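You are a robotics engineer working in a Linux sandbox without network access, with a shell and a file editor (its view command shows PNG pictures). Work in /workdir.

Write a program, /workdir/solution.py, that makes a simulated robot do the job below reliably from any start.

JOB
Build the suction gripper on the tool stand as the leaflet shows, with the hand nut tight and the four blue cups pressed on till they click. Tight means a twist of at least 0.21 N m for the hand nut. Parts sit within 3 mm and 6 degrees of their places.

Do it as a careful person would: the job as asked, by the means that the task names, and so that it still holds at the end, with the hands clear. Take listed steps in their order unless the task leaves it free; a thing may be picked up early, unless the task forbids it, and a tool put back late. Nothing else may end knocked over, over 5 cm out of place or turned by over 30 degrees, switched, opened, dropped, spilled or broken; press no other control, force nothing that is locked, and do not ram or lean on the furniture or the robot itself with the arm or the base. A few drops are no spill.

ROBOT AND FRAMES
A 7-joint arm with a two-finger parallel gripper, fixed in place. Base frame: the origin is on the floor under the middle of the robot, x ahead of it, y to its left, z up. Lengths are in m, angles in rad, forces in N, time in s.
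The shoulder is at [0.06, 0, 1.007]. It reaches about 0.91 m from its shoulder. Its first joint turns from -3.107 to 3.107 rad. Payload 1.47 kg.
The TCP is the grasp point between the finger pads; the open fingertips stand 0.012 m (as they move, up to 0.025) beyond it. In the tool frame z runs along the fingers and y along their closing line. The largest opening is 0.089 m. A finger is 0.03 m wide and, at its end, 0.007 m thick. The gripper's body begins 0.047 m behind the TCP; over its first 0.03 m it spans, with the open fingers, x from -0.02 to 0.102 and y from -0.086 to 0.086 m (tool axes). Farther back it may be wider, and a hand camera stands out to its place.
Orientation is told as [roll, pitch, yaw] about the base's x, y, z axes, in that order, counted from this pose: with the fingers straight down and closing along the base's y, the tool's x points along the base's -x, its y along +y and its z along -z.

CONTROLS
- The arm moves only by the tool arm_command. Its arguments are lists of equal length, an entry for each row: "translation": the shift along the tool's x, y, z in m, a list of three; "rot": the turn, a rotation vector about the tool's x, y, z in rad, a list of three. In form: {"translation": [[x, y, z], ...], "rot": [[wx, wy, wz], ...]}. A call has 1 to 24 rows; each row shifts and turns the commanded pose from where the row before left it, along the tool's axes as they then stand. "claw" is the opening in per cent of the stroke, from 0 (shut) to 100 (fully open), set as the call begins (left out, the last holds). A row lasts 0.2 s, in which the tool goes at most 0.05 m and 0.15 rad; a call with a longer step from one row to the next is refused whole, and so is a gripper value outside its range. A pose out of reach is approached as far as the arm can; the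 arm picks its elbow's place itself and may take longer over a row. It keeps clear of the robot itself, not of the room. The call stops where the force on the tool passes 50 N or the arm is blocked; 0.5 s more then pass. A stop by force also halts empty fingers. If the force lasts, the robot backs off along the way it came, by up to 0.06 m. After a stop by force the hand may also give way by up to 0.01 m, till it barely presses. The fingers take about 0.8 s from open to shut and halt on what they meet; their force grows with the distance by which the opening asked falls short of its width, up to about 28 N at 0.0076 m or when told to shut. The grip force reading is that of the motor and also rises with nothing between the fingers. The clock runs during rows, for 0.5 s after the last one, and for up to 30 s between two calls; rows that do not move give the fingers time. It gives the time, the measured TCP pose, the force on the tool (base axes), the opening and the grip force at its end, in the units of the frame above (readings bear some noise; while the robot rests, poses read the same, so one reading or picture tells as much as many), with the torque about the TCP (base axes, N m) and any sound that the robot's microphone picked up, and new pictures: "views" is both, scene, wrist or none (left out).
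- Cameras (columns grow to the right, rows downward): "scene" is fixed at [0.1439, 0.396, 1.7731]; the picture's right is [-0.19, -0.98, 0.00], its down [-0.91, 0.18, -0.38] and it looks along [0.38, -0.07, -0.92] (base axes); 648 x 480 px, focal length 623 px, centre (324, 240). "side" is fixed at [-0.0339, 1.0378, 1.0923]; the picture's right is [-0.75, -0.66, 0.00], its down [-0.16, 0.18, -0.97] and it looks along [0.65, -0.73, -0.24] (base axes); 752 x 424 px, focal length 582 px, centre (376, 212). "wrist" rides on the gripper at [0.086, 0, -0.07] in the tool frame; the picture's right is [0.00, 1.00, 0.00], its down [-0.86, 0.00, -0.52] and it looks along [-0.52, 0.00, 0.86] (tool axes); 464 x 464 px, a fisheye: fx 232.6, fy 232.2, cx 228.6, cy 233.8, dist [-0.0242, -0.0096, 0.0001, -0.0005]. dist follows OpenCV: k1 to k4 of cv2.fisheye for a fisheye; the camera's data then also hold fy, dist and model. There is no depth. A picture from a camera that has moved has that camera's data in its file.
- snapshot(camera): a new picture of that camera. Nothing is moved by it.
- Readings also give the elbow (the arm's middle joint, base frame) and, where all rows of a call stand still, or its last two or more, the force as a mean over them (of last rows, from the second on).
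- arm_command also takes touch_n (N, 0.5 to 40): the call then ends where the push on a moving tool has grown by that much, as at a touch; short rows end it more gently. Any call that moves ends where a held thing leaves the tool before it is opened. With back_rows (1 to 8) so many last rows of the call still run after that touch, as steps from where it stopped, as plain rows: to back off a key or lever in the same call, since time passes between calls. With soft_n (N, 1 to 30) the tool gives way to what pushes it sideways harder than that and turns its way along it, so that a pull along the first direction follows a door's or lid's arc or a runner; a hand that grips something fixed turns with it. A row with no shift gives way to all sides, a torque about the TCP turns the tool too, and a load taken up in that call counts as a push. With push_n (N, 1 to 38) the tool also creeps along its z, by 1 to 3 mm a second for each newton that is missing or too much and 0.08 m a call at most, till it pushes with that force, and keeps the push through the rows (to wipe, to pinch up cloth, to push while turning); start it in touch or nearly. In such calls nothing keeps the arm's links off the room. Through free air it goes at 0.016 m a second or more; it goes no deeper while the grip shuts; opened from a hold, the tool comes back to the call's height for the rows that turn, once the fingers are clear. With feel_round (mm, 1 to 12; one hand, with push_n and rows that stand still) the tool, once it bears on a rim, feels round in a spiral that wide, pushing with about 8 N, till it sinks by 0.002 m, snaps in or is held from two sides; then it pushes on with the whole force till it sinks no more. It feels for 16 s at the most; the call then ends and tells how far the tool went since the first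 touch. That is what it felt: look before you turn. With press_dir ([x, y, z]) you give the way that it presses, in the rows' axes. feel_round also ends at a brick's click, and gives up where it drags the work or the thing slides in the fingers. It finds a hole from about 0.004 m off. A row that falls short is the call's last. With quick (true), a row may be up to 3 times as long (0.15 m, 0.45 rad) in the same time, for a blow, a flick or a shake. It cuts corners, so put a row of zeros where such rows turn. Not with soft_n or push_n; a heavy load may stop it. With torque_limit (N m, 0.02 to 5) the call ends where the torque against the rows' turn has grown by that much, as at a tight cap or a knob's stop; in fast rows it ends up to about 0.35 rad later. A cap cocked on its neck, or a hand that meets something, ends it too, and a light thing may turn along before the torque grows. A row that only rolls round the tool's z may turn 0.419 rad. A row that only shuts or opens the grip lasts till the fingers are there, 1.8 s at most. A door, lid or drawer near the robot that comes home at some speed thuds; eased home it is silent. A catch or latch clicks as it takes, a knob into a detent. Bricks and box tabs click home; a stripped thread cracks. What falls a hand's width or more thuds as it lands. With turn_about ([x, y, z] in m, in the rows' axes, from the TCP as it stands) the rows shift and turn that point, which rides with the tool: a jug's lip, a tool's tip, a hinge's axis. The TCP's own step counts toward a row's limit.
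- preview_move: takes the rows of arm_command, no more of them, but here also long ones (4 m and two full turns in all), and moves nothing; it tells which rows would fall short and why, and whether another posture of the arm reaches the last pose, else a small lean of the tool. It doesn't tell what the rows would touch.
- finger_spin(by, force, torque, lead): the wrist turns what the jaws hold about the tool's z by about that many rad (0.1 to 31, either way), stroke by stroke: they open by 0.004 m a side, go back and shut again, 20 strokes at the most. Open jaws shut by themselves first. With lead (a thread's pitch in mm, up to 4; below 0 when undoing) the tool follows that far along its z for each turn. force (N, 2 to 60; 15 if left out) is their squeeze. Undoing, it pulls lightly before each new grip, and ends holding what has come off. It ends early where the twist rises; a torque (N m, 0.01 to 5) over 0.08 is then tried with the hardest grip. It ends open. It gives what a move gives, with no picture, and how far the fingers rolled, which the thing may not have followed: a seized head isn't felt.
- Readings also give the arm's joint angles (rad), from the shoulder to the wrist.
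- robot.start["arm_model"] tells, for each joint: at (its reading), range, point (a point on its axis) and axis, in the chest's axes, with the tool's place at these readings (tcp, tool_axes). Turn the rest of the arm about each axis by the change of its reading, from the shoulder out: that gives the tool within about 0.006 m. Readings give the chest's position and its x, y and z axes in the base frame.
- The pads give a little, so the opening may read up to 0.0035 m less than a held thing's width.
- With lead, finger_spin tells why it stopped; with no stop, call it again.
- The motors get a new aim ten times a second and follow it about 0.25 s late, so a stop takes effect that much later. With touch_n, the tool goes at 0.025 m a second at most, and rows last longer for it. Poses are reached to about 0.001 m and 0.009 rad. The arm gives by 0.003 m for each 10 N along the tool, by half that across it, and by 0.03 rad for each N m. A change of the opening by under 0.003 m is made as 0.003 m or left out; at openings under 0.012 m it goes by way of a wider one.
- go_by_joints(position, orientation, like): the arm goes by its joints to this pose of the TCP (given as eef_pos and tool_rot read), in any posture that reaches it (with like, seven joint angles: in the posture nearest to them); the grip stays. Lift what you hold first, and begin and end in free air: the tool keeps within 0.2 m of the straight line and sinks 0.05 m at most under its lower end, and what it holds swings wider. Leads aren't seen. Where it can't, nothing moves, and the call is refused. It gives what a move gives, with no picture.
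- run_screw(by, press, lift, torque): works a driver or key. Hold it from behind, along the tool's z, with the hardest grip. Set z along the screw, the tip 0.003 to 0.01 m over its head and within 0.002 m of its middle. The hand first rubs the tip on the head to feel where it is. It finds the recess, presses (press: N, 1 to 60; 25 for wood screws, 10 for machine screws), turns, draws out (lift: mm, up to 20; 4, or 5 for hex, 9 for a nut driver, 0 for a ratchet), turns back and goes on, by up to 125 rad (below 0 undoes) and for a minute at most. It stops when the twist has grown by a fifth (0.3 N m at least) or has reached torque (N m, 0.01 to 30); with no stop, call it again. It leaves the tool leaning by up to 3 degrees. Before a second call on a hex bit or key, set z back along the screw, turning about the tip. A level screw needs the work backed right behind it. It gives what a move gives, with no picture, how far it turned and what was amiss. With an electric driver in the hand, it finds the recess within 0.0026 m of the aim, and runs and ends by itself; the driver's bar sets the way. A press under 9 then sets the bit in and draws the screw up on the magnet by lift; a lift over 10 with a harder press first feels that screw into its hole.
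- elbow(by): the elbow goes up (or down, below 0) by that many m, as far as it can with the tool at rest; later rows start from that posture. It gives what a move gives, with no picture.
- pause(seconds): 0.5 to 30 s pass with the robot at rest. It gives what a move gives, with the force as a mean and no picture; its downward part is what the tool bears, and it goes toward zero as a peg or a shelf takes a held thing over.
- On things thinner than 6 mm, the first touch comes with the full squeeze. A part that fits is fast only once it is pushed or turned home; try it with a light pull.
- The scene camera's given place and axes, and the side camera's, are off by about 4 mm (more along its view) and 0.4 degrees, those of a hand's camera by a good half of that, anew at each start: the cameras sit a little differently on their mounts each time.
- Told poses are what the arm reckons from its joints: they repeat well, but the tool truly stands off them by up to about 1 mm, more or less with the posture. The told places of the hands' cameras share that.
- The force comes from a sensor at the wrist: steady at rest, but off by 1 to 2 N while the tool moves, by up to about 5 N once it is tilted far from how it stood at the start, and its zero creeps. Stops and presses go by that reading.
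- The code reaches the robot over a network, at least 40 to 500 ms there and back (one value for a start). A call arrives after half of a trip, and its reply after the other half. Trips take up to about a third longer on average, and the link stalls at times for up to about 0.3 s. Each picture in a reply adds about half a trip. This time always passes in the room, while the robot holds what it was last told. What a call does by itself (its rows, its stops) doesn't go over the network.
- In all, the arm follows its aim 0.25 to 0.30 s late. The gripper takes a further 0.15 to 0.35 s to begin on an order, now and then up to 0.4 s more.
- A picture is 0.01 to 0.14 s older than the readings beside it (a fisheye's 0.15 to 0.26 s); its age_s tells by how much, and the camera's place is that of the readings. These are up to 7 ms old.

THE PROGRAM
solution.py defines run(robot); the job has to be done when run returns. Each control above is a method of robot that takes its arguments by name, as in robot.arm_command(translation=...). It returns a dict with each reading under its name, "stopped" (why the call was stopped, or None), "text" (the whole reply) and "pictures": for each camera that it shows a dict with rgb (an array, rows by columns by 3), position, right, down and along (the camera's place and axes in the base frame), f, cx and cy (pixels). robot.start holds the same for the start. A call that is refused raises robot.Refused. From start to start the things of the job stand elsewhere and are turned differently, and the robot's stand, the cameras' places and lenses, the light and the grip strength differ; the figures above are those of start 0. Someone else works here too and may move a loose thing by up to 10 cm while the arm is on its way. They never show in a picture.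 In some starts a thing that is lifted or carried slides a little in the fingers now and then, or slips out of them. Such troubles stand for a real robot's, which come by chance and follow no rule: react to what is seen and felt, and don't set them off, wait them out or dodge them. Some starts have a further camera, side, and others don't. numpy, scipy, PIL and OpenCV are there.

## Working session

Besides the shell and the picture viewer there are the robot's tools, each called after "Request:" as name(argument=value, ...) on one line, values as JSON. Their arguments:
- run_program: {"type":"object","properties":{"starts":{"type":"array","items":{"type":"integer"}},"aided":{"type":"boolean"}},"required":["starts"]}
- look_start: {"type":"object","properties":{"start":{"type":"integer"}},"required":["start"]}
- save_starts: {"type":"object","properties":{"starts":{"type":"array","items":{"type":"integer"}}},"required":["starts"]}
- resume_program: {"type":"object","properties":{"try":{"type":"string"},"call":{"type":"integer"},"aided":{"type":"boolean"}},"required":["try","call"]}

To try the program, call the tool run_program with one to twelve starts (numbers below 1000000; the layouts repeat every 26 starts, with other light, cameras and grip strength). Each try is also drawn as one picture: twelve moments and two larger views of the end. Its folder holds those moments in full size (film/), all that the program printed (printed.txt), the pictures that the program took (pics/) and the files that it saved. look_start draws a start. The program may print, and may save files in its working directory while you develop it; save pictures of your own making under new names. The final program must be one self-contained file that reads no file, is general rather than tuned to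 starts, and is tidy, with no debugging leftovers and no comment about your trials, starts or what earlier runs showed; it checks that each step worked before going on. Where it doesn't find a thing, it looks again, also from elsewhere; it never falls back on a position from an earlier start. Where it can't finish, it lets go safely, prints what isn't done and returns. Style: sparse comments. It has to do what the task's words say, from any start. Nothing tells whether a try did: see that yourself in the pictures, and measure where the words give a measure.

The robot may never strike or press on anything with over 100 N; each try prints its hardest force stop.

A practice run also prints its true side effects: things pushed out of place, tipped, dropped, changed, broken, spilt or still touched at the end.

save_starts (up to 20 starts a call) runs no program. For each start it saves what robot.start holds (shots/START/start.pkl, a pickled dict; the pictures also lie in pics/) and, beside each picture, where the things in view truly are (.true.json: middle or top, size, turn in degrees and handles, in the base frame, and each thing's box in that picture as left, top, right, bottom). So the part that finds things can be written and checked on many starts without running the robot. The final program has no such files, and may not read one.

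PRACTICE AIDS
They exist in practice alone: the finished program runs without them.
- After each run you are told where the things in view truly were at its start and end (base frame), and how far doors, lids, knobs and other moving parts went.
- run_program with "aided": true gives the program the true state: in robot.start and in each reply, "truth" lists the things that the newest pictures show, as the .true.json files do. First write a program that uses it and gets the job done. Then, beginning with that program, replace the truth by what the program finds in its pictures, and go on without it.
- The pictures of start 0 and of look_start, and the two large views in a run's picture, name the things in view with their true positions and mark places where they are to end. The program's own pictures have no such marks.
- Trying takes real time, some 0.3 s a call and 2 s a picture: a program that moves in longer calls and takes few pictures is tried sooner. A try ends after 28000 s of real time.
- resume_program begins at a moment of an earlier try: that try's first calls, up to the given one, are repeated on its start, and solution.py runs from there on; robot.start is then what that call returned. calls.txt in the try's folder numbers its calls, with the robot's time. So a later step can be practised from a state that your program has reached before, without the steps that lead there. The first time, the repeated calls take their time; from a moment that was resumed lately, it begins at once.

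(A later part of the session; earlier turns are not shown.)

```bash
cd /workdir && cat src/c_vision.py
```

```text
# ---------------------------------------------------------------- pictures

def ramp(values, low, high):
    return np.clip((values - low) / (high - low), 0, 1)


def paint(canvas, outlines, value):
    for outline in outlines:
        hull = cv2.convexHull(np.rint(np.clip(outline, -2000, 2000) * 16).astype(np.int32))
        cv2.fillConvexPoly(canvas, hull, value, cv2.LINE_8, 4)


def grown(mask, by):
    return cv2.dilate(mask, cv2.getStructuringElement(cv2.MORPH_ELLIPSE, (2 * by + 1, 2 * by + 1)))


class View:
    """A picture of the hand's camera. trim holds the corrections of the camera's place, turn and centre."""

    def __init__(self, picture, hand, width, trim, tone=None):
        self.rgb = picture["rgb"].astype(np.float32)
        self.focal = np.array([picture["f"], picture["fy"]])
        self.told_centre = np.array([picture["cx"], picture["cy"]])
        self.dist = picture["dist"]
        u, _, v = np.linalg.svd(np.column_stack([picture["right"], picture["down"], picture["along"]]))
        self.told = Pose(picture["position"], u @ v)
        self.hand, self.width = hand, width
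        self.retrim(trim)
        self.grid = lattice(*map(np.arange, self.rgb.shape[:2]))[:, ::-1].reshape(*self.rgb.shape[:2], 2)
        fingers = np.zeros(self.rgb.shape[:2], np.uint8)
        paint(fingers, self.pixels(hand(hand_shape(width).pieces[2:])), 1)
        body = self.grid[..., 1] > self.pixels(hand([0.021, 0.056, -0.046]))[1] - 12
        self.clear = self.in_frame(self.grid) & (grown(fingers, 3) == 0) & ~body
        self.sort_colours(tone)

    def retrim(self, trim):
        self.camera = self.told * Pose(trim[:3], turn(trim[3:6]))
        self.centre = self.told_centre + trim[6:]

    def sort_colours(self, tone):
        """Rates each pixel for each colour against the table's tone, which is sought from the one given."""
        red, green, blue = np.moveaxis(np.log(cv2.GaussianBlur(self.rgb, (0, 0), 0.6) + 6), -1, 0)
        hues = np.dstack([red - green, blue - green])
        smooth = cv2.GaussianBlur(hues, (0, 0), 1.3)
        samples = smooth[self.clear][::7]
        self.tone = np.median(samples, axis=0) if tone is None else tone
        for span in (0.1, 0.06, 0.05):
            near = samples[length(samples - self.tone) < span]
            self.tone = np.median(near, axis=0) if len(near) > 300 else self.tone
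        bare = (length(smooth - self.tone) < 0.06) & self.clear
        level = np.median(green[bare]) if bare.any() else np.median(green)
        bare &= np.abs(green - level) < 0.5
        blurred = [cv2.blur(cv2.blur(np.float32(a), (61, 61)), (61, 61)) for a in (bare * (green - level), bare)]
        light = green - level - blurred[0] / (blurred[1] + 0.02)
        warm, cold = np.moveaxis(hues - self.tone, -1, 0)
        neutral = ramp(cold - warm, 0.7, 0.45) * ramp(warm, 0.45, 0.25) * ramp(cold, -0.4, -0.2)
        self.colours = {"blue": ramp(cold - warm, 0.45, 0.85), "red": ramp(warm + 0.5 * np.minimum(cold, 0), 0.3, 0.7),
                        "brass": ramp(-cold, 0.2, 0.55) * ramp(warm, 0.9, 0.65),
                        "dark": ramp(-light, 0.35, 0.9) * neutral,
                        "grey": ramp((smooth - self.tone) @ [-0.5, 1], 0.03, 0.11) * ramp(light, -1.3, -0.9) * neutral,
                        "bare": bare}
        self.colours = {name: np.float32(rating) for name, rating in self.colours.items()}

    def bend(self, angle):
        return 1 + np.polyval([*self.dist[::-1], 0], angle ** 2)

    def pixels(self, points):
        q = self.camera.local(points)
        r = np.hypot(q[..., 0], q[..., 1]) + 1e-12
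        angle = np.minimum(np.arctan2(r, q[..., 2]), 1.5)
        return q[..., :2] * (angle * self.bend(angle) / r)[..., None] * self.focal + self.centre

    def onto(self, pixels, height):
        """Where the rays of these pixels come down to that height."""
        offsets = (pixels - self.centre) / self.focal
        angle = bent = length(offsets) + 1e-9
        for _ in range(5):
            angle = bent / self.bend(angle)
        rays = np.concatenate([offsets * (np.sin(angle) / bent)[..., None], np.cos(angle)[..., None]], -1)
        rays = rays @ self.camera.R.T
        return self.camera.p + rays * ((height - self.camera.p[2]) / np.minimum(rays[..., 2], -0.05))[..., None]

    def in_frame(self, pixels):
        size = np.array(self.rgb.shape[1::-1])
        return ((pixels > 3) & (pixels < size - 4)).all(-1) & (length(pixels - self.centre) < 1.03 * self.focal[0])

    def sample(self, pixels, image, how=cv2.INTER_LINEAR):
        spots = pixels.reshape(-1, 2).astype(np.float32)
        padded = np.resize(spots, (len(spots) // 512 + 1, 512, 2))
        values = cv2.remap(np.float32(image), padded, None, how)
        return values.reshape((-1,) + image.shape[2:])[:len(spots)].reshape(pixels.shape[:-1] + image.shape[2:])

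    def uncovered(self, things):
        """The pixels that neither the hand nor one of the things covers."""
        covered = np.zeros(self.clear.shape, np.uint8)
        for shape, pose in things:
            paint(covered, self.pixels(pose(shape.pieces)), 1)
        return self.clear & (grown(covered, 2) == 0)

    def usable(self, known, colour):
        """The pixels in which no known thing could be taken for one of that colour."""
        alike = ("any", colour, "dark" if colour == "grey" else colour)
        return self.uncovered([(shape, pose) for shape, pose in known if shape.colour in alike])

    def blobs(self, colour, usable):
        """The middle and the area of each patch of a colour."""
        patches = np.uint8((self.colours[colour] > 0.55) & usable)
        _, _, stats, middles = cv2.connectedComponentsWithStats(patches)
        return middles[1:], stats[1:, cv2.CC_STAT_AREA]

    def overlap(self, shape, pose, shifts, usable):
        """At each shift of the pose: how well the colour fills just the silhouette, and how much of that shows."""
        middle = pose(shape.middle)
        spots, at = self.pixels(middle + shifts), self.pixels(middle)
        if not self.in_frame(at):
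            return np.zeros(len(shifts)), np.zeros(len(shifts))
        fineness = self.focal[0] / length(middle - self.camera.p) * MM
        zoom = np.clip(35 * MM / shape.radius, 0.25, 1.2) / fineness
        outlines = (self.pixels(pose(shape.pieces)) - at) * zoom
        half = np.ceil(np.abs(outlines).max((0, 1))).astype(int) + 5
        stencil = np.zeros(2 * half[::-1] + 1, np.uint8)
        paint(stencil, outlines + half, 1)
        rim = grown(stencil, 4) - stencil
        if shape is STAND:  # only its base is dark
            paint(stencil, outlines[1:] + half, 0)
        if shape is MANIFOLD:  # its sides mirror the table
            stencil[:] = 0
            paint(stencil, outlines[:, 1::2] + half, 1)
        reach = np.ceil(np.abs(spots - at).max(0) * zoom).astype(int) + 1
        warp = np.column_stack([np.eye(2) * zoom, half + reach - at * zoom])

        def within(mask, image):
            patch = cv2.warpAffine(np.float32(image), warp, tuple(map(int, 2 * (half + reach) + 1)))
            return self.sample((spots - at) * zoom + reach, cv2.matchTemplate(patch, np.float32(mask), cv2.TM_CCORR))

        colour = usable * self.colours[shape.colour]
        filled, shown = within(stencil, colour), within(stencil, usable)
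        if shape is NUT:  # its hub is brass
            hub = np.zeros_like(stencil)
            paint(hub, outlines[:1] + half, 1)
            filled += within(hub, usable * self.colours["brass"])
        score = filled / (shown + 0.02 * stencil.sum()) - within(rim, colour) / (within(rim, usable) + 0.02 * rim.sum())
        return score, shown / stencil.sum() * min(fineness, 1.0) ** 2

    def hidden(self, points, solids):
        """Which of the points lie behind one of the (shape, pose) pairs."""
        rays = unit(self.camera.p - points)
        ranges = length(self.camera.p - points)
        hit = np.zeros(len(points), bool)
        for shape, pose in solids:
            size = shape.size
            offsets = pose(shape.middle) - points
            nearest = (offsets * rays).sum(1)
            close = ~hit & (length(offsets - rays * nearest[:, None]) < size) & (nearest > -size)
            if not close.any():
                continue
            first = np.maximum(nearest[close] - size, 0.8 * MM)
            last = np.minimum(nearest + size, ranges - 0.035)[close]
            steps = first[:, None] + (last - first)[:, None] * np.linspace(0, 1, 70) ** 1.5
            samples = points[close, None] + rays[close, None] * steps[..., None]
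            margin = -0.8 if shape.name == "hand" else 0.3
            hit[close] = shape.inside(pose.local(samples), margin).any(1) & (last > first)
        return hit

    def outline(self, shape, pose, others=()):
        """The shape's edges that this picture shows."""
        edges = shape.edges(pose.local(self.camera.p))
        edges = edges[self.in_frame(self.pixels(pose(edges[:, :3])))]
        return edges[~self.hidden(pose(edges[:, :3]), [(shape, pose), (hand_shape(self.width), self.hand), *others])]

    def measure(self, edges, pose, reach):
        """For each model edge: its point, the image normal, pixels per metre across it, the miss and a weight."""
        points = pose(edges[:, :3])
        pixels = self.pixels(points)
        slopes = np.stack([self.pixels(points + d * 1e-4) - pixels for d in np.eye(3)], -1) / 1e-4
        along = unit(np.einsum("nij,nj->ni", slopes, edges[:, 3:] @ pose.R.T))
        normal = along[:, ::-1] * [1, -1]
        steps = np.arange(-reach - 1.5, reach + 1.51, 0.25)
        lines = pixels[:, None] + steps[:, None] * normal[:, None]
        profile = sum(self.sample(lines + k * along[:, None], self.rgb, cv2.INTER_CUBIC) for k in (-0.8, 0, 0.8)) / 3
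        contrast = length(profile[:, 6:] - profile[:, :-6]) * np.sqrt(140 / (profile[:, 3:-3].mean(2) + 40))
        before, peak, after, steps = contrast[:, :-2], contrast[:, 1:-1], contrast[:, 2:], steps[4:-4]
        merit = np.where((peak >= before) & (peak > after), peak, 0) ** 0.7 * np.exp(-0.5 * (steps / reach) ** 2)
        at = np.arange(len(edges)), merit.argmax(1)
        curve = np.minimum(before[at] - 2 * peak[at] + after[at], -1e-6)
        miss = np.clip(steps[at[1]] + 0.125 * (before[at] - after[at]) / curve, -reach - 1, reach + 1)
        weight = ramp(peak[at], 12, 52) * (merit[at] > 0)
        return points, normal, np.einsum("ni,nij->nj", normal, slopes), miss, weight


# ---------------------------------------------------------------- finding things

def resting_poses(shape):
    """The ways in which the shape can rest on a floor at height 0, with its middle over the origin."""
    if shape is STAND:
        turns = [np.eye(3)]
    elif shape is TRAY:
        turns = [yawed(a) for a in np.radians(np.arange(-20, 21, 4))]
    elif isinstance(shape, Cross):
        turns = [yawed(a) for a in np.radians(np.arange(-45, 45, 7.5))]
    else:
        count, leans = {STEM: (30, [96]), CUP: (12, [83]), NUT: (12, [90])}[shape]
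        turns = [np.eye(3)] + [turn([np.pi, 0, 0])] * (shape is not STEM)
        turns += [yawed(2 * np.pi * k / count) @ turn([0, np.radians(lean), 0]) for lean in leans for k in range(count)]
    return [Pose(-R @ shape.middle * [1, 1, 0] - UP * (shape.pieces @ R[2]).min(), R) for R in turns]


def match(views, usable, shape, poses, seed, floor, heights):
    """The best score and pose of the shape near the seed; floor gives the usual height at a place."""
    span = 0.3 * shape.radius + 0.02
    offsets = np.linspace(-span, span, 33)
    shifts = lattice(offsets, offsets, heights)
    raised, shifts = shifts[:, 2] != 0, shifts - UP * np.mean(heights)
    seed = np.array([*seed[:2], floor(seed) + np.mean(heights)])
    best = (-1.0, None)
    for pose in poses:
        results = np.array([v.overlap(shape, pose.shifted(seed), shifts, u) for v, u in zip(views, usable)])
        scores, weights = results[:, 0], results[:, 1]
        total = (scores * weights).sum(0) / (weights.sum(0) + 0.03) - 0.06 * raised - 0.04 * (pose.lean > 0.1)
        if total.max() > best[0]:
            best = (total.max(), pose.shifted(seed + shifts[total.argmax()]))
    return best


def hub_first(views, pose):
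    """The nut's pose, turned over if its brass hub is at the other end of the knob. Upright, it hides the hub."""
    def brass(guess):
        seen = max(view.sample(view.pixels(guess(ring(7, 1)[:, :3])), view.colours["brass"]).mean() for view in views)
        return 0.35 if guess.lean < 0.1 else seen

    over = pose.turned(turn(pose.R[:, 1] * np.pi), pose(UP * 0.0122))
    over = over.shifted(UP * (pose(NUT.pieces)[..., 2].min() - over(NUT.pieces)[..., 2].min()))
    return max(pose, over, key=brass)


def spot(views, shape, known, floor, wanted, count=1, heights=(0.0,), least=0.4):
    """Up to count loose things of this shape, best first, at places where wanted(place) holds."""
    found, tried = [], []
    poses = resting_poses(shape)
    cover = cv2.contourArea(cv2.convexHull(np.float32(shape.pieces[..., :2].reshape(-1, 2))))
    for _ in range(2):
        usable = [view.usable(known + [(shape, pose) for _, pose in found], shape.colour) for view in views]
        results = []
        for view, mask in zip(views, usable):
            middles, areas = view.blobs(shape.colour, mask)
            seeds = view.onto(middles, TABLE + np.mean(heights) + min(shape.middle[2], 0.016))
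            sizes = areas * (length(seeds - view.camera.p) / view.focal[0]) ** 2 / cover
            for seed, size in zip(seeds, sizes):
                if 0.1 < size < 12 and wanted(seed) and all(length(seed - other) > 0.01 for other in tried):
                    tried.append(seed)
                    results.append(match(views, usable, shape, poses, seed, floor, heights))
        for score, pose in sorted(results, key=lambda result: -result[0]):
            if score > least and all(length(pose(shape.middle) - other(shape.middle)) > 0.02 for _, other in found):
                found.append((score, hub_first(views, pose) if shape is NUT else pose))
        if len(found) >= count:
            break
    found.sort(key=lambda result: -result[0])
    return found[:count]


def find_leaflet(views):
    """The leaflet's pose, from its blue and red drawings; None if they don't show."""
    layers = [cv2.GaussianBlur(np.dstack([v.colours["blue"], v.colours["red"], np.float32(v.clear)]), (0, 0), 1.5)
              for v in views]

    def rate(places):
        cos, sin = np.cos(places[:, 2:]), np.sin(places[:, 2:])
        total = 0
        for marks, mix in ((LEAFLET.blue, [1, 0]), (LEAFLET.red, [0, 0.6]), (LEAFLET.blank, [-1, -1])):
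            x, y, z = marks.T
            points = np.stack([places[:, :1] + cos * x - sin * y, places[:, 1:2] + sin * x + cos * y,
                               TABLE + z + 0 * cos], -1)
            sums = sum(v.sample(v.pixels(points), layer).sum(1) for v, layer in zip(views, layers))
            total = total + sums[:, :2] @ mix / (sums[:, 2] + 3)
        return total

    places = []
    for view in views:
        middles, areas = view.blobs("blue", view.clear)
        for mark in LEAFLET.blue[4:8]:
            for yaw in np.radians(np.arange(-45, 46, 3)):
                origins = view.onto(middles[areas > 12], TABLE + mark[2]) - yawed(yaw) @ mark
                places.append(origins * [1, 1, 0] + UP * yaw)
    places = np.vstack(places)
    if not len(places):
        return None
    for scale in (1.0, 0.4):
        places = places[rate(places).argmax()] + lattice(*[np.linspace(-1, 1, 7)] * 3) * [0.009, 0.009, 0.05] * scale
    scores = rate(places)
    x, y, yaw = places[scores.argmax()]
    return Pose([x, y, TABLE], yawed(yaw)) if scores.max() > 0.6 else None


def has_left(views, thing, others):
    """Whether the pictures show that the thing is no longer where it was."""
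    solids = [other for other in others if other.shape is not LEAFLET]
    shifts = lattice([-0.002, 0, 0.002], [-0.002, 0, 0.002], [0])
    scores, weights = np.zeros((2, len(shifts)))
    for view in views:
        if view.in_frame(view.pixels(thing.middle)) and view.hidden(thing.cloud[::5] + UP * MM, solids).mean() < 0.3:
            nearer = [other for other in others if other.shape in (STEM, CUP, NUT)
                      and length(other.middle - view.camera.p) < length(thing.middle - view.camera.p)]
            usable = view.usable(others, thing.shape.colour) & view.uncovered(nearer)
            score, weight = view.overlap(*thing, shifts, usable)
            scores, weights = scores + score * weight, weights + weight
    return (weights.max() > 0.25 and (scores / (weights + 0.03)).max() < 0.27
            and fit(views, *thing, [1, 1, 0.01, 0.01, 0.01, 1], reach=3, others=solids)[1] < 0.4)


# ---------------------------------------------------------------- measuring

def robust_step(rows, miss, weight, scale, stiffness, pull):
    """One weighted least-squares step with outliers played down; stiffness and pull are the prior's."""
    step = np.zeros(rows.shape[1])
    for widen in (2.5, 1.6, 1.2, 1, 1):
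        w = weight / (1 + ((miss - rows @ step) / (scale * widen)) ** 2) ** 2 / 0.7 ** 2
        step = np.linalg.solve(rows.T @ (rows * w[:, None]) + stiffness, rows.T @ (w * miss) + stiffness @ pull)
    return step


def fit(views, shape, prior, spread, axes=np.eye(3), start=None, reach=5, others=()):
    """Moves the shape onto its edges in the pictures. spread is the prior's doubt in mm and degrees along axes.

    Returns the pose and the share of its edges that were met.
    """
    pose = start or prior
    spread = np.array(spread, float) * np.repeat([MM, np.pi / 180], 3)
    basis = np.kron(np.eye(2), axes)
    stiffness = basis @ np.diag(spread ** -2) @ basis.T
    for stage, span in enumerate(np.maximum(np.array([1, 0.8, 0.6, 0.4, 0.25, 0, 0]) * reach, 1.3)):
        if stage in (0, 4):
            outlines = [(view, view.outline(shape, pose, others)) for view in views]
        measures = [view.measure(edges, pose, span) for view, edges in outlines if len(edges) >= 12]
        if not measures:
            return pose, 0.0
        points, _, slopes, miss, weight = map(np.concatenate, zip(*measures))
        middle = pose(shape.middle)
        rows = np.hstack([slopes, np.cross(points - middle, slopes)])
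        pull = np.r_[prior(shape.middle) - middle, turn_vector(prior.R @ pose.R.T)]
        step = robust_step(rows, miss, weight, 0.45 * span, stiffness, pull)
        pose = pose.turned(turn(step[3:]), middle).shifted(step[:3])
    return pose, float(np.mean((np.abs(miss - rows @ step) < 0.8) & (weight > 0.1)))


def fit_held(view, shape, held, others):
    """The pose in the hand of a part that may have slid down, or swung round the pads, from held. None if unseen."""
    hand, pose = view.hand, view.hand * held
    across, pads = hand.R[:, 1], hand([0, 0, tip_reach(view.width) - 0.007])
    if shape is CUP:
        shape = Squeezed(CUP, min((view.width - 0.001) / (2 * CUP.radius), 1))
    if isinstance(shape, Cross) or pose.lean > 0.2:
        starts = [pose.turned(turn(across * a), pads) for a in np.radians([0, -9, 9, -18, 18, -30, 30])]
        fits = [fit([view], shape, start, [3, 0.5, 3, 1, 6, 1], hand.R, reach=7, others=others) for start in starts]
        pose, share = max(fits, key=lambda result: result[1] + 0.05 * (result is fits[0]))
    else:
        def support(guess):
            *_, miss, weight = view.measure(edges, guess, 1.5)
            return (np.sqrt(weight) * np.exp(-(miss / 0.8) ** 2)).sum()

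        for _ in range(2):
            edges = view.outline(shape, pose)
            if len(edges) < 12:
                return None
            pose = max((pose.shifted(-UP * slide * MM) for slide in range(-14, 25)), key=support)
        level = yawed(np.arctan2(across[0], -across[1]))
        pose, share = fit([view], shape, pose, [0.15, 0.3, 2, 0.2, 0.3, 0.01], level, reach=2.5, others=others)
    return hand.inv() * pose if share > 0.28 else None


def calibrate(views, stand):
    """Finds the camera's trim and the stand's pose together, from views of the stand and the fingers' symmetry."""
    doubt = np.r_[[20 * MM] * 2, 0.6 * MM, 0.2, [2.5 * MM] * 3, [0.005] * 3, 1.5, 1.5,
                  np.tile([0.35 * MM] * 3 + [0.0007] * 3, len(views))]
    state = np.zeros(len(doubt))

    def equations(view, own, edges, pose, span):
        points, normal, slopes, miss, weight = view.measure(edges, pose, span)
        rows = np.zeros((len(miss), len(state)))
        if pose is not view.hand:
            rows[:, :3], rows[:, 3] = slopes, np.cross(points - pose.p, slopes)[:, 2]
        rows[:, 4:10] = rows[:, own] = -np.hstack(
            [slopes @ view.camera.R, np.cross(points - view.camera.p, slopes) @ view.camera.R])
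        rows[:, 10:12] = normal
        return np.column_stack([rows, miss, weight])

    for span in (6, 5, 4, 3, 2, 1.5, 1.3, 1.3):
        pose = Pose(stand.p + state[:3], yawed(state[3]) @ stand.R)
        blocks = []
        for i, view in enumerate(views):
            own = slice(12 + 6 * i, 18 + 6 * i)
            view.retrim(state[4:12] + np.r_[state[own], 0, 0])
            blocks.append(equations(view, own, view.outline(STAND, pose), pose, span))
            w, tip = view.width / 2 / MM, tip_reach(view.width) / MM
            left, right = [equations(view, own, np.vstack([line((x, side * y, tip - 16), (x, side * y, tip - 2), 1)
                                                           for x, y in ((-15, w), (15, w + 6.3))]),
                                     view.hand, max(span, 3)) for side in (-1, 1)]
            blocks.append(np.column_stack([(left + right)[:, :-1] / 2, 3 * left[:, -1] * right[:, -1]]))
        table = np.vstack(blocks)
        state += robust_step(table[:, :-2], table[:, -2], table[:, -1], 0.45 * span, np.diag(doubt ** -2), -state)
    return state[4:12], Pose(stand.p + state[:3], yawed(state[3]) @ stand.R)
```

```bash
cd /workdir && cat src/a_geom.py src/b_shapes.py src/dbg.py; cat ov.sh mkr.sh mk.sh; cat tmp/dev.py
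```

```text
"""Builds the suction gripper: manifold, four stems, retainer, hand nut, four cups."""
import functools

import cv2
import numpy as np
from scipy.spatial.transform import Rotation

MM = 1e-3
UP = np.array([0.0, 0.0, 1.0])
QUARTER = np.pi / 2


def turn(vector):
    return Rotation.from_rotvec(vector).as_matrix()


def turn_vector(R):
    return Rotation.from_matrix(R).as_rotvec()


def yawed(angle):
    return turn(UP * angle)


def wrap(angle, period=2 * np.pi):
    return (angle + period / 2) % period - period / 2


def length(v):
    return np.linalg.norm(v, axis=-1)


def unit(v):
    return v / (length(v)[..., None] + 1e-12)


def flat(angle):
    return np.array([np.cos(angle), np.sin(angle), 0.0])


def turn_between(a, b):
    axis = np.cross(a, b)
    return turn(unit(axis) * np.arctan2(length(axis), a @ b))


class Pose:
    def __init__(self, p=(0, 0, 0), R=None):
        self.p = np.array(p, float)
        self.R = np.eye(3) if R is None else np.array(R, float)

    def __mul__(self, other):
        return Pose(self(other.p), self.R @ other.R)

    def __call__(self, points):
        return np.asarray(points) @ self.R.T + self.p

    def inv(self):
        return Pose(-self.p @ self.R, self.R.T)

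    def local(self, points):
        return (points - self.p) @ self.R

    def shifted(self, by):
        return Pose(self.p + by, self.R)

    def turned(self, R, about):
        return Pose(about + R @ (self.p - about), R @ self.R)

    @property
    def axis(self):
        return self.R[:, 2]

    @property
    def yaw(self):
        return np.arctan2(self.R[1, 0], self.R[0, 0])

    @property
    def lean(self):
        return np.arccos(np.clip(self.R[2, 2], -1, 1))

# ---------------------------------------------------------------- shapes (tables in mm, origin at the bottom centre)
# A shape has edges (rows of a point and its tangent), convex pieces for its silhouette and a cloud for clearance.

def ring(r, z, centre=(0, 0), step=1.6, start=0.0, span=2 * np.pi):
    n = max(3, int(min(r * span / step, 80)))
    a = start + (np.arange(n) + 0.5) * span / n
    points = np.column_stack([centre[0] + r * np.cos(a), centre[1] + r * np.sin(a), np.full(n, z)])
    return np.hstack([points * MM, np.column_stack([-np.sin(a), np.cos(a), np.zeros(n)])])


def line(a, b, step=2.5):
    a, b = np.array(a, float), np.array(b, float)
    n = max(2, int(length(b - a) / step))
    points = a + (b - a) * (np.arange(n)[:, None] + 0.5) / n
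    return np.hstack([points * MM, np.tile(unit(b - a), (n, 1))])


def fourfold(edges):
    turns = [yawed(k * QUARTER).T for k in range(4)]
    return np.vstack([np.hstack([edges[:, :3] @ R, edges[:, 3:] @ R]) for R in turns])


def lattice(*axes):
    return np.stack(np.meshgrid(*axes, indexing="ij"), -1).reshape(-1, len(axes))


class Round:
    """A turned part. outer and bore list (radius, height)."""

    def __init__(self, name, colour, outer, rings, bore=((-1, 0), (-1, 100)), extra=(), walls=None):
        self.name, self.colour = name, colour
        self.outer, self.bore = np.array(outer, float), np.array(bore, float)
        self.radius, self.height = self.outer.max(0) * MM
        self.middle, self.size = UP * self.height / 2, np.hypot(self.radius, self.height / 2)
        self.fixed = np.vstack([ring(r, z) for r, z in rings] + list(extra))
        bands = [(a, b) for a, b in zip(outer, outer[1:]) if b[1] - a[1] > 1]
        self.walls = walls or [(a, b) for a, b in bands if b[1] - a[1] > 3]
        self.pieces = np.array([np.vstack([ring(r, z, step=r * 0.39)[:, :3] for r, z in band]) for band in bands])
        profile = [np.linspace(a, b, int(length(b - a) / 4.5) + 1, endpoint=False) for a, b in zip(self.outer, self.outer[1:])]
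        self.cloud = np.vstack([ring(r, z, step=4) for r, z in np.vstack(profile + [self.outer[-1]])] + list(extra))[:, :3]

    def distance(self, points):
        r, z = np.hypot(points[:, 0], points[:, 1]), points[:, 2]
        return np.maximum(r - np.interp(z / MM, *self.outer.T[::-1]) * MM, np.maximum(-z, z - self.height))

    def inside(self, points, margin=0.3):
        r, z = np.hypot(points[..., 0], points[..., 1]) / MM, points[..., 2] / MM
        return ((r < np.interp(z, *self.outer.T[::-1]) - margin) & (r > np.interp(z, *self.bore.T[::-1]) + margin)
                & (z > margin) & (z < self.height / MM - margin))

    def edges(self, eye):
        rows = [self.fixed]
        away, bearing = np.hypot(eye[0], eye[1]) / MM + 1e-9, np.arctan2(eye[1], eye[0])
        for (r0, z0), (r1, z1) in self.walls:
            grazing = (r0 + (r1 - r0) * (eye[2] / MM - z0) / (z1 - z0)) / away
            if abs(grazing) < 0.95:
                for side in (-1, 1):
                    out = flat(bearing + side * np.arccos(grazing))
                    rows.append(line(out * r0 + UP * z0, out * r1 + UP * z1, 1.6))
        return np.vstack(rows)


class Cross:
    """A four-armed plate with a hole near the end of each arm."""

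    def __init__(self, name, colour, height, hole, centre_edges):
        self.name, self.colour, self.hole = name, colour, hole
        self.radius, self.height = 64 * MM, height * MM
        self.middle, self.size = UP * self.height / 2, np.hypot(self.radius, self.height / 2)
        rims = [np.vstack([line((22, 13, z), (57, 13, z)), line((22, -13, z), (57, -13, z)),
                           line((63, -7, z), (63, 7, z)), line((20.5, 14, z), (14, 20.5, z)),
                           ring(6, z, (57, 7), 2.5, 0, QUARTER), ring(6, z, (57, -7), 2.5, -QUARTER, QUARTER)])
                for z in (height, 0)]
        self.fixed = np.vstack([fourfold(np.vstack([*rims, ring(hole, height, (50, 0), 2)])), centre_edges])
        bar = lattice([-62, 0, 62], [-13, 13], [0, height]) * MM
        self.pieces = np.array([bar, bar[:, [1, 0, 2]]])
        bar = lattice(np.arange(-63, 64, 4.5), np.arange(-13, 14, 6.5), [0, height]) * MM
        self.cloud = np.vstack([bar, bar[:, [1, 0, 2]]])
        self.distance = Boxes(name, colour, [(-63, 63, -13, 13, 0, height), (-13, 13, -63, 63, 0, height)]).distance

    def inside(self, points, margin=0.3):
        xy, z = np.abs(points[..., :2]) / MM, points[..., 2] / MM
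        along, across = xy.max(-1), xy.min(-1)
        arm = np.hypot(np.maximum(along - 57, 0), np.maximum(across - 7, 0)) < 6 - margin
        solid = (arm | (along + across < 34.5 - margin)) & (np.hypot(along - 50, across) > self.hole + margin)
        return solid & (np.hypot(along, across) > 6 + margin) & (z > margin) & (z < self.height / MM - margin)

    def edges(self, eye):
        return self.fixed


class Boxes:
    """A union of boxes, each given as x, y and z ranges."""

    def __init__(self, name, colour, boxes, spacing=None):
        self.name, self.colour = name, colour
        spans = np.array(boxes, float).reshape(-1, 3, 2) * MM
        self.centres, self.halves = spans.mean(2), np.ptp(spans, axis=2) / 2
        self.middle = (spans[:, :, 0].min(0) + spans[:, :, 1].max(0)) / 2
        self.radius = self.size = length(spans[:, :, 1].max(0) - self.middle)
        self.pieces = self.centres[:, None] + self.halves[:, None] * lattice(*[[-1, 0, 1]] * 3)
        if spacing:
            self.cloud = np.vstack([lattice(*[np.linspace(*s, int(np.ptp(s) / MM / spacing) + 2) for s in box[:2]],
                                            box[2, 1:]) for box in spans])

    def distance(self, points):
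        gaps = np.abs(points[..., None, :] - self.centres) - self.halves
        return (length(np.maximum(gaps, 0)) + np.minimum(gaps.max(-1), 0)).min(-1)

    def inside(self, points, margin=0.3):
        return self.distance(points) < -margin * MM


class Squeezed:
    """A soft part, narrowed along its y by the jaws."""

    def __init__(self, shape, ratio):
        self.shape, self.scale = shape, np.array([1, ratio, 1])
        self.name, self.middle, self.size = shape.name, shape.middle, shape.size

    def inside(self, points, margin=0.3):
        return self.shape.inside(points / self.scale, margin)

    def edges(self, eye):
        edges = self.shape.edges(eye / self.scale)
        return np.hstack([edges[:, :3] * self.scale, unit(edges[:, 3:] * self.scale)])


class Group:
    """Things that move as one. Its own frame is the base frame."""
    name = "group"

    def __init__(self, things):
        self.things = things
        cloud = np.vstack([thing.cloud for thing in things])
        self.middle = (cloud.min(0) + cloud.max(0)) / 2
        self.size = length(cloud - self.middle).max()

    def inside(self, points, margin=0.3):
        return np.any([shape.inside(pose.local(points), margin) for shape, pose in self.things], axis=0)

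    def edges(self, eye):
        parts = [(shape.edges(pose.local(eye)), pose) for shape, pose in self.things]
        return np.vstack([np.hstack([pose(edges[:, :3]), edges[:, 3:] @ pose.R.T]) for edges, pose in parts])


class Thing:
    """A shape at a pose."""

    def __init__(self, shape, pose):
        self.shape, self.pose = shape, pose

    def __iter__(self):
        return iter((self.shape, self.pose))

    @property
    def middle(self):
        return self.pose(self.shape.middle)

    @property
    def cloud(self):
        return self.pose(self.shape.cloud)


class Leaflet:
    """A sheet that leans back on a prop. Its origin is the middle of its lower edge, x points away from the reader."""
    name, colour = "leaflet", "any"

    def __init__(self):
        self.blue = self.on_sheet([(19, 116), (68, 121), (28, 90), (79, 94), (149, 107), (149, 33), (114, 69),
                                   (184, 69), (-16, 132), (-72, 99), (-38, 102), (-65, 80), (-31, 84)])
        self.red = self.on_sheet([(149, 87), (149, 52), (131, 69), (167, 69), (48, 68), (-152, 65), (147, 218)])
        self.blank = self.on_sheet([(120, 100), (180, 100), (120, 35), (180, 35), (-100, 70), (-5, 60), (45, 125)])
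        strips = [self.on_sheet(lattice([u, u + 42], np.linspace(0, 297, 8))) for u in range(-210, 210, 42)]
        self.pieces = np.array(strips)
        prop = lattice(np.arange(12, 200, 12), [-210, 210], np.arange(0, 265, 12))
        self.cloud = np.vstack([self.on_sheet(lattice(np.arange(-210, 211, 12), np.arange(0, 301, 12))),
                                prop[prop[:, 2] < 1.97 * prop[:, 0]] * MM])

    @staticmethod
    def on_sheet(spots):
        return np.array(spots) @ np.array([[0, -1, 0], [np.sin(0.47), 0, np.cos(0.47)]]) * MM


def tip_reach(width):
    """How far the fingertips stand beyond the TCP at this opening."""
    return np.sqrt(0.055 ** 2 - (width / 2 - 0.0089) ** 2) - 0.030


@functools.lru_cache(maxsize=None)
def hand_shape(width):
    w, tip = width / 2 / MM, tip_reach(width) / MM
    boxes = [(-45, 45, -58, 58, -290, -80), (20, 104, -22, 22, -115, -50), (-21, 21, -56, 56, -80, -46),
             (-18, 18, -w - 47, w + 47, -90, tip - 61)]
    for side in (-1, 1):
        for half, thick, lo, hi in ((15.5, 7, 19, 0), (16, 12, 42, 18), (18, 17, 56, 41), (18, 29, 66, 51)):
            boxes.append((-half, half, *sorted((side * w, side * (w + thick))), tip - lo, tip - hi))
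    return Boxes("hand", "dark", boxes)


STEM = Round("stem", "brass",
             [(4.75, 0), (4.75, 14), (9.35, 14.01), (9.35, 17.8), (5.78, 17.81), (5.78, 50.3), (3.95, 50.31),
              (3.95, 57.2), (3, 58.6)],
             [(4.45, 0.3), (9.35, 14), (9.5, 17.8), (5.65, 50.3), (3.5, 57.8), (1.6, 58.6)])
CUP = Round("cup", "blue", [(8.65, 0), (8.65, 10.5), (13.8, 14.4), (10.5, 19.5), (14.8, 27)],
            [(8.55, 0), (13.8, 14.4), (14.8, 27), (1.9, 19.5)], bore=[(1.9, 0), (1.9, 19.5), (14.8, 27.1)])
NUT = Round("nut", "dark", [(9.2, 0), (9.2, 5.5), (15.1, 5.51), (15.1, 19)],
            [(9.2, 0), (4.9, 0), (15.1, 5.5), (14.5, 19), (4.9, 19)], bore=[(4.9, 0), (4.9, 19)])
MANIFOLD = Cross("manifold", "grey", 19.8, 5.7, fourfold(line((9.75, -9, 19.8), (9.75, 9, 19.8), 2)))
RETAINER = Cross("retainer", "red", 4.6, 6.9, ring(5.9, 4.6, step=2))
STAND = Round("stand", "dark",
              [(50, 0), (50, 6.2), (31.7, 6.21), (31.7, 15.5), (20, 15.51), (20, 26.5), (22.5, 28.5), (22.5, 31.5),
               (19.6, 34.5), (9.5, 34.51), (9.5, 52.5), (4.95, 52.51), (4.95, 76.5), (4.2, 77.3)],
              [(49.8, 1), (50.15, 6.2), (31.75, 15.5), (4.2, 77)], walls=[((4.95, 55), (4.95, 74))],
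              extra=[fourfold(ring(5.6, 9.5, (29.1, 29.1), 2.5))])
TRAY = Boxes("tray", "grey", [(-87, 87, -104, 104, 0, 5), (51, 87, -104, 104, 0, 19)], spacing=6)
POST = Boxes("post", "grey", [(-30, 30, -30, 30, 0, 4), (-19, 19, -19, 19, 0, 16), (-4, 4, -4, 4, 0, 22)], spacing=5)
LEAFLET = Leaflet()

TABLE = 0.74
SEAT, POST_TOP = 35 * MM, 16 * MM
SPIGOT, COLLAR, SOCKET, HOLE_CIRCLE = 14.6 * MM, 4.0 * MM, 7.2 * MM, 50 * MM



import pickle,builtins,time,sys,traceback
_log=open('log.txt','w')
def log(*a): builtins.print(*a,file=_log,flush=True)
np.set_printoptions(precision=1,suppress=True,linewidth=200)
G={}
def ps(q): return f'{(q.p-UP*TABLE*(q.p[2]>.5))*1e3} y{np.degrees(q.yaw):.1f} a{np.degrees(q.axis[:2])}' if q else 'None'
class Tap:
    def __init__(s,r): s.r=r; s.last=r.start; s.calls=0; s.truth=None
    def __getattr__(s,k):
        v=getattr(s.r,k)
        if k in('start','Refused'): return v
        def f(**kw):
            o=v(**kw)
            if k!='preview_move': s.calls+=1
            if 'eef_pos' in o:
                s.last=o
                extra={a:b for a,b in o.items() if a in('heard','fingers rolled','the tool went since the first touch')}
                opts=' '.join(f'{a}={b:.3g}' for a,b in kw.items() if a not in('translation','rot','press_dir','position','orientation','like'))
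                log(f'  {"+" if extra or o["stopped"] or "touch_n" in kw or "push_n" in kw else "."}{s.calls} {k[:3]} n{len(kw.get("rot",[]))} {opts or ""} p{(np.array(o["eef_pos"])-UP*TABLE)*1e3} F{o["contact_force"]} T{o["torque"][2]} w{o["width"]*1e3:.1f} g{o["grip_force"]:.0f} j{o["joint angles"][2]:.1f}',extra or '',('STOP '+o['stopped'][:140]) if o['stopped'] else '')
            for cam,pic in o.get('pictures',{}).items():
                s.truth=o.get('truth')
                pickle.dump(dict(pic=pic,cam=cam,truth=o.get('truth'),last={a:b for a,b in s.last.items() if a not in('pictures','truth')}),open(f'v{s.calls:03d}.pkl','wb'))
            return o
        return f
def tru(shape,pose):
    ts=[t for t in (G['tap'].truth or []) if shape.name in t['name']]
    if not ts: return ''
    t=min(ts,key=lambda t:length(t['centre']-pose(shape.middle)))
    return f"| err {(pose(shape.middle)-t['centre'])*1e3} tilt {t['tilt']}"+(f" yaw {t['yaw']}" if isinstance(shape,Cross) else '')
_fit=fit
def fit(views,shape,prior,*a,**k):
    pose,share=_fit(views,shape,prior,*a,**k)
    if sys._getframe(1).f_code.co_name not in('fit_held','<listcomp>','xx'): log(f'  fit@{G["tap"].calls} {sys._getframe(1).f_code.co_name} {shape.name} {ps(pose)} d{(pose(shape.middle)-prior(shape.middle))*1e3} s{share:.2f}',tru(shape,pose))
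    return pose,share
_held=fit_held
def fit_held(view,shape,held,others):
    r=_held(view,shape,held,others)
    log(f'  held@{G["tap"].calls} {shape.name}',r and f'{ps(view.hand*r)} d{(r.p-held.p)*1e3} {tru(shape,view.hand*r)}'); return r
_spot=spot
def spot(views,shape,*a,**k):
    r=_spot(views,shape,*a,**k); log('  spot',shape.name,[f'{s:.2f} {ps(p)}' for s,p in r]); return r
_left=has_left
def has_left(views,thing,others):
    r=_left(views,thing,others)
    if r: log('  LEFT',thing.shape.name,ps(thing.pose),tru(*thing))
    return r
_plan=plan_move
def plan_move(part,*a,**k):
    t=time.time(); p=_plan(part,*a,**k)
    log('  plan',part.shape.name,f'{time.time()-t:.1f}s',p and f'cost {p.cost:.2f} swivel {swivel(p.grasp):.2f} tilt {np.arcsin(p.grasp.R[2,0]):.2f} -> {(p.place-UP*TABLE)*1e3} swivel {wrap(p.heading-bearing(p.place)):.2f} lean {p.lean:.2f}')
    return p
_fetch=plan_fetch
def plan_fetch(part,*a,**k):
    t=time.time(); p=_fetch(part,*a,**k)
    log('  FETCH',part.shape.name,f'{time.time()-t:.1f}s',p and f'cost {p.cost:.2f} swivel {swivel(p.grasp):.2f} tilt {np.arcsin(p.grasp.R[2,0]):.2f} w {p.width} -> {(p.place-UP*TABLE)*1e3} lean {p.lean:.2f}')
    return p
def _wrap(cls,name):
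    f=getattr(cls,name)
    def g(self,*a,**k):
        log(f'[{G["tap"].calls}] {name}',*[x.name if hasattr(x,'name') else f'{x.shape.name} {ps(x.pose)}' if isinstance(x,Thing) else '' for x in a],f't={G["tap"].last["time"]}')
        try: return f(self,*a,**k)
        except Hitch as e:
            if not hasattr(e,'seen'): log('HITCH',e); e.seen=1
            raise
        finally:
            if name in('step',): pickle.dump(dict(trim=self.arm.trim,tone=self.arm.tone,tight=self.tight,**{n:[(t.shape.name,t.pose.p,t.pose.R) for t in getattr(self,n)] for n in('fixtures','built','loose')}),open(f's{G["tap"].calls:03d}.pkl','wb'))
    setattr(cls,name,g)
for n in 'get_bearings examine inspect grasp finish set_down move_aside mount screw_down tighten recover step overview'.split(): _wrap(Job,n)
_run=run
def run(robot):
    G['tap']=Tap(robot); t=time.time()
    try: _run(G['tap'])
    except Exception: log(traceback.format_exc()); raise
    log('END',G['tap'].calls,'calls',round(time.time()-t),'s')
MOST_HITCHES=6
def restore(path):
    st=pickle.load(open(path,'rb')); init=Job.__init__
    SH={s.name:s for s in(STEM,CUP,NUT,MANIFOLD,RETAINER,STAND,TRAY,POST,LEAFLET)}
    def f(self,robot):
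        init(self,robot); self.arm.trim,self.arm.tone,self.tight=st['trim'],st['tone'],st['tight']
        for n in('fixtures','built','loose'): setattr(self,n,[Thing(SH[a],Pose(p,R)) for a,p,R in st[n]])
        self.stand=of_shape(self.fixtures,STAND)[0]
        for g in st['views']:
            r=g['last']; self.overviews.append(View(g['pic'],Pose(r['eef_pos'],Rotation.from_euler('xyz',r['tool_rot']).as_matrix()@FINGERS_DOWN),r['width'],self.arm.trim,self.arm.tone))
    Job.__init__=f

#!/bin/sh
for d in /workdir/runs/$1*; do echo "== $(basename $d) $(tail -n1 $d/log.txt)"; grep '^\[\|^HITCH\|LEFT' $d/log.txt | grep -v 'step\|inspect\|grasp\|examine\|set_down\|bearings\|screw_down' | awk '{if($1=="HITCH")printf "!%s | ",substr($0,7); else if($1=="LEFT") printf "LEFT %s ",$2; else printf "%s%s%s ",$1,($2=="mount"?"m":$2),($2=="move_aside"?":"$3:"")}'; echo; done
#!/bin/sh
# mkr.sh RUN CALL : solution that resumes with the state saved at that call
cd /workdir; python3 - "$1" "$2" <<'PY'
import pickle,sys,glob
d=glob.glob(f'/workdir/runs/{sys.argv[1]}*')[0]; st=pickle.load(open(f'{d}/s{int(sys.argv[2]):03d}.pkl','rb'))
st['views']=[pickle.load(open(f'{d}/v{n:03d}.pkl','rb')) for n in (3,5,7,9,11,13,15)]
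pickle.dump(st,open('/workdir/tmp/state.pkl','wb'))
open('/workdir/tmp/r.py','w').write("\nrestore('/workdir/tmp/state.pkl')\n")
PY
./mk.sh tmp/r.py
#!/bin/sh
cd /workdir; if [ "$1" = final ]; then cat src/[a-y]_*.py > solution.py; else cat src/[a-y]_*.py src/dbg.py $1 > solution.py; fi
python -c "compile(open('solution.py').read(),'s','exec')"
import sys,pickle,glob,time
sys.path.insert(0,'/workdir/tmp')
exec(''.join(open(f).read() for f in sorted(glob.glob('/workdir/src/[a-y]_*.py'))))
from mont import mont
np.set_printoptions(precision=3,suppress=True,linewidth=200)
def L(f): return pickle.load(open(f,'rb'))
def overlay(view,items,size=600,pad=10):
    us=[view.pixels(p(view.outline(s,p,[o for o in items if o[1] is not p])[:,:3])) for s,p in items]; u=np.vstack(us); lo=u.min(0)-pad; sc=size/(u.max(0)+pad-lo).max()
    im=cv2.warpAffine(view.rgb,np.array([[sc,0,-lo[0]*sc],[0,sc,-lo[1]*sc]]),(size,size),flags=cv2.INTER_CUBIC).clip(0,255).astype(np.uint8)[:,:,::-1].copy()
    for u,c in zip(us,[(0,255,0),(255,255,0),(255,0,255)]*9):
        for q in (u-lo)*sc: cv2.circle(im,tuple(q.round().astype(int)),1,c,-1)
    return im
SH={'manifold':MANIFOLD,'retainer':RETAINER,'stem':STEM,'cup':CUP,'nut':NUT}
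def tthings(ts):
    out=[]
    for t in ts:
        sh=SH.get(t['name'].split()[-1])
        if sh: out.append((sh,Pose([*t['centre'][:2],t['foot_top_z'][0]],yawed(np.radians(t['yaw']))),t))
    return out
def V(f,trim=None,tone=None):
    d=L(f); r=d['last']; hand=Pose(r['eef_pos'],Rotation.from_euler('xyz',r['tool_rot']).as_matrix()@FINGERS_DOWN)
    v=View(d['pic'],hand,r['width'],np.zeros(8) if trim is None else trim,tone); v.truth=d['truth']; return v
def bgr(v): return v.rgb.clip(0,255).astype(np.uint8)[:,:,::-1].copy()
def classes(v):
    c=v.colours; im=np.zeros_like(v.rgb)+60
    for n,col in (('grey',(200,200,200)),('dark',(0,200,0)),('brass',(0,220,255)),('red',(0,0,255)),('blue',(255,80,0))): im+=c[n][...,None]*(np.array(col)-im)
    im[~v.clear]*=.4
    return im.astype(np.uint8)
def ps(q): return f'{(q.p*1e3).round(1)} yaw {np.degrees(q.yaw):.1f} lean {np.degrees(q.lean):.1f}'
```

```bash
cd /workdir && ./ov.sh 026; ls runs/026_start277 | head -20; grep -n 'HITCH' runs/026_start277/log.txt
```

```text
== 026_start260 END 509 calls 1285 s
[1]overview [25]move_aside:stem [49]move_aside:stem [84]m [116]m [140]m [169]m [252]m [285]m [311]m [349]finish [364]tighten [392]m [421]m [456]m [487]m 
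== 026_start277 END 269 calls 647 s
[1]overview [36]m [67]m [99]m [128]m !the part left the fingers | [130]recover [156]m [174]move_aside:stem !something is in the way | [179]recover [191]move_aside:stem !something is in the way | [197]recover [209]move_aside:stem !something is in the way | [213]recover [225]move_aside:stem !something is in the way | [230]recover [242]move_aside:stem !something is in the way | [249]recover [261]move_aside:stem !something is in the way | 
== 026_start278 END 721 calls 1643 s
[1]overview [21]overview [39]overview [57]overview [88]m [120]m [170]m [203]m LEFT nut [235]m [263]m LEFT nut [287]overview [306]overview [324]overview !no nut is to be found | [342]recover [351]overview [369]overview [387]overview !no nut is to be found | [405]recover [414]overview [432]overview [450]overview !no nut is to be found | [468]recover [477]overview [495]overview [513]overview !no nut is to be found | [531]recover [540]overview [558]overview [576]overview !no nut is to be found | [594]recover [603]overview [621]overview [639]overview !no nut is to be found | [657]recover [666]overview [684]overview [702]overview !no nut is to be found | 
== 026_start279 END 567 calls 1258 s
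[1]overview [25]move_aside:stem [63]m [99]m [134]m [160]m [190]m [222]m [250]m [284]tighten !the fingers did not close on the cup | [309]recover !the part left the fingers | [334]recover [360]m !the part left the fingers | [407]recover [431]m !the part left the fingers | [464]recover [485]m !the part left the fingers | [516]recover !the part left the fingers | [538]recover !the part left the fingers | 
== 026_start280 END 594 calls 1412 s
[1]overview [34]m [86]m [112]m [144]m [174]m [218]m [237]move_aside:nut [275]m [311]tighten !the part left the fingers | [339]recover [347]overview !the fingers did not close on the cup | [372]recover [386]move_aside:cup !the part left the fingers | [396]recover [410]move_aside:cup [438]move_aside:cup [471]m [507]m [544]m [576]m 
== 026_start281 END 439 calls 1063 s
[1]overview [25]move_aside:cup [58]m [88]m [138]m [172]m [201]m [228]m [259]m [294]tighten [327]m [358]m [390]m [423]m 
== 026_start282 END 673 calls 1475 s
[1]overview [35]m !the part left the fingers | [37]recover [58]m !the part left the fingers | [60]recover [80]m [136]m [187]m [203]move_aside:stem [240]m [280]move_aside:stem [305]move_aside:stem [328]move_aside:stem [349]move_aside:stem [372]move_aside:stem [403]m [430]m [462]m [504]tighten [531]m [563]m [599]m [623]move_aside:cup [653]m 
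== 026_start283 END 326 calls 798 s
[1]overview [25]move_aside:cup !the fingers did not close on the manifold | [55]recover [78]m [136]m [166]m [201]m [246]m [267]move_aside:retainer !there is no way to take the retainer | [267]recover [277]move_aside:retainer !there is no way to take the retainer | [277]recover [289]move_aside:retainer !there is no way to take the retainer | [289]recover [301]move_aside:retainer !there is no way to take the retainer | [301]recover [313]move_aside:retainer !there is no way to take the retainer | [313]recover [325]move_aside:retainer !there is no way to take the retainer | 
== 026_start284 END 437 calls 1202 s
[1]overview [34]m [91]m [123]m [158]m [191]m [221]m [250]m [289]tighten [324]m [357]m [388]m [418]m 
== 026_start285 END 454 calls 1221 s
[1]overview [34]m [65]m [110]m [137]m [183]m [214]m [231]move_aside:nut [264]m [300]tighten [329]m [369]m [401]m [436]m 
calls.txt
film
film.png
log.txt
pics
printed.txt
s021.pkl
s053.pkl
s082.pkl
s112.pkl
s130.pkl
s168.pkl
s179.pkl
s197.pkl
s213.pkl
s230.pkl
s249.pkl
s268.pkl
solution.py
v003.pkl
178:HITCH the part left the fingers
253:HITCH something is in the way
283:HITCH something is in the way
311:HITCH something is in the way
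340:HITCH something is in the way
371:HITCH something is in the way
402:HITCH something is in the way
```

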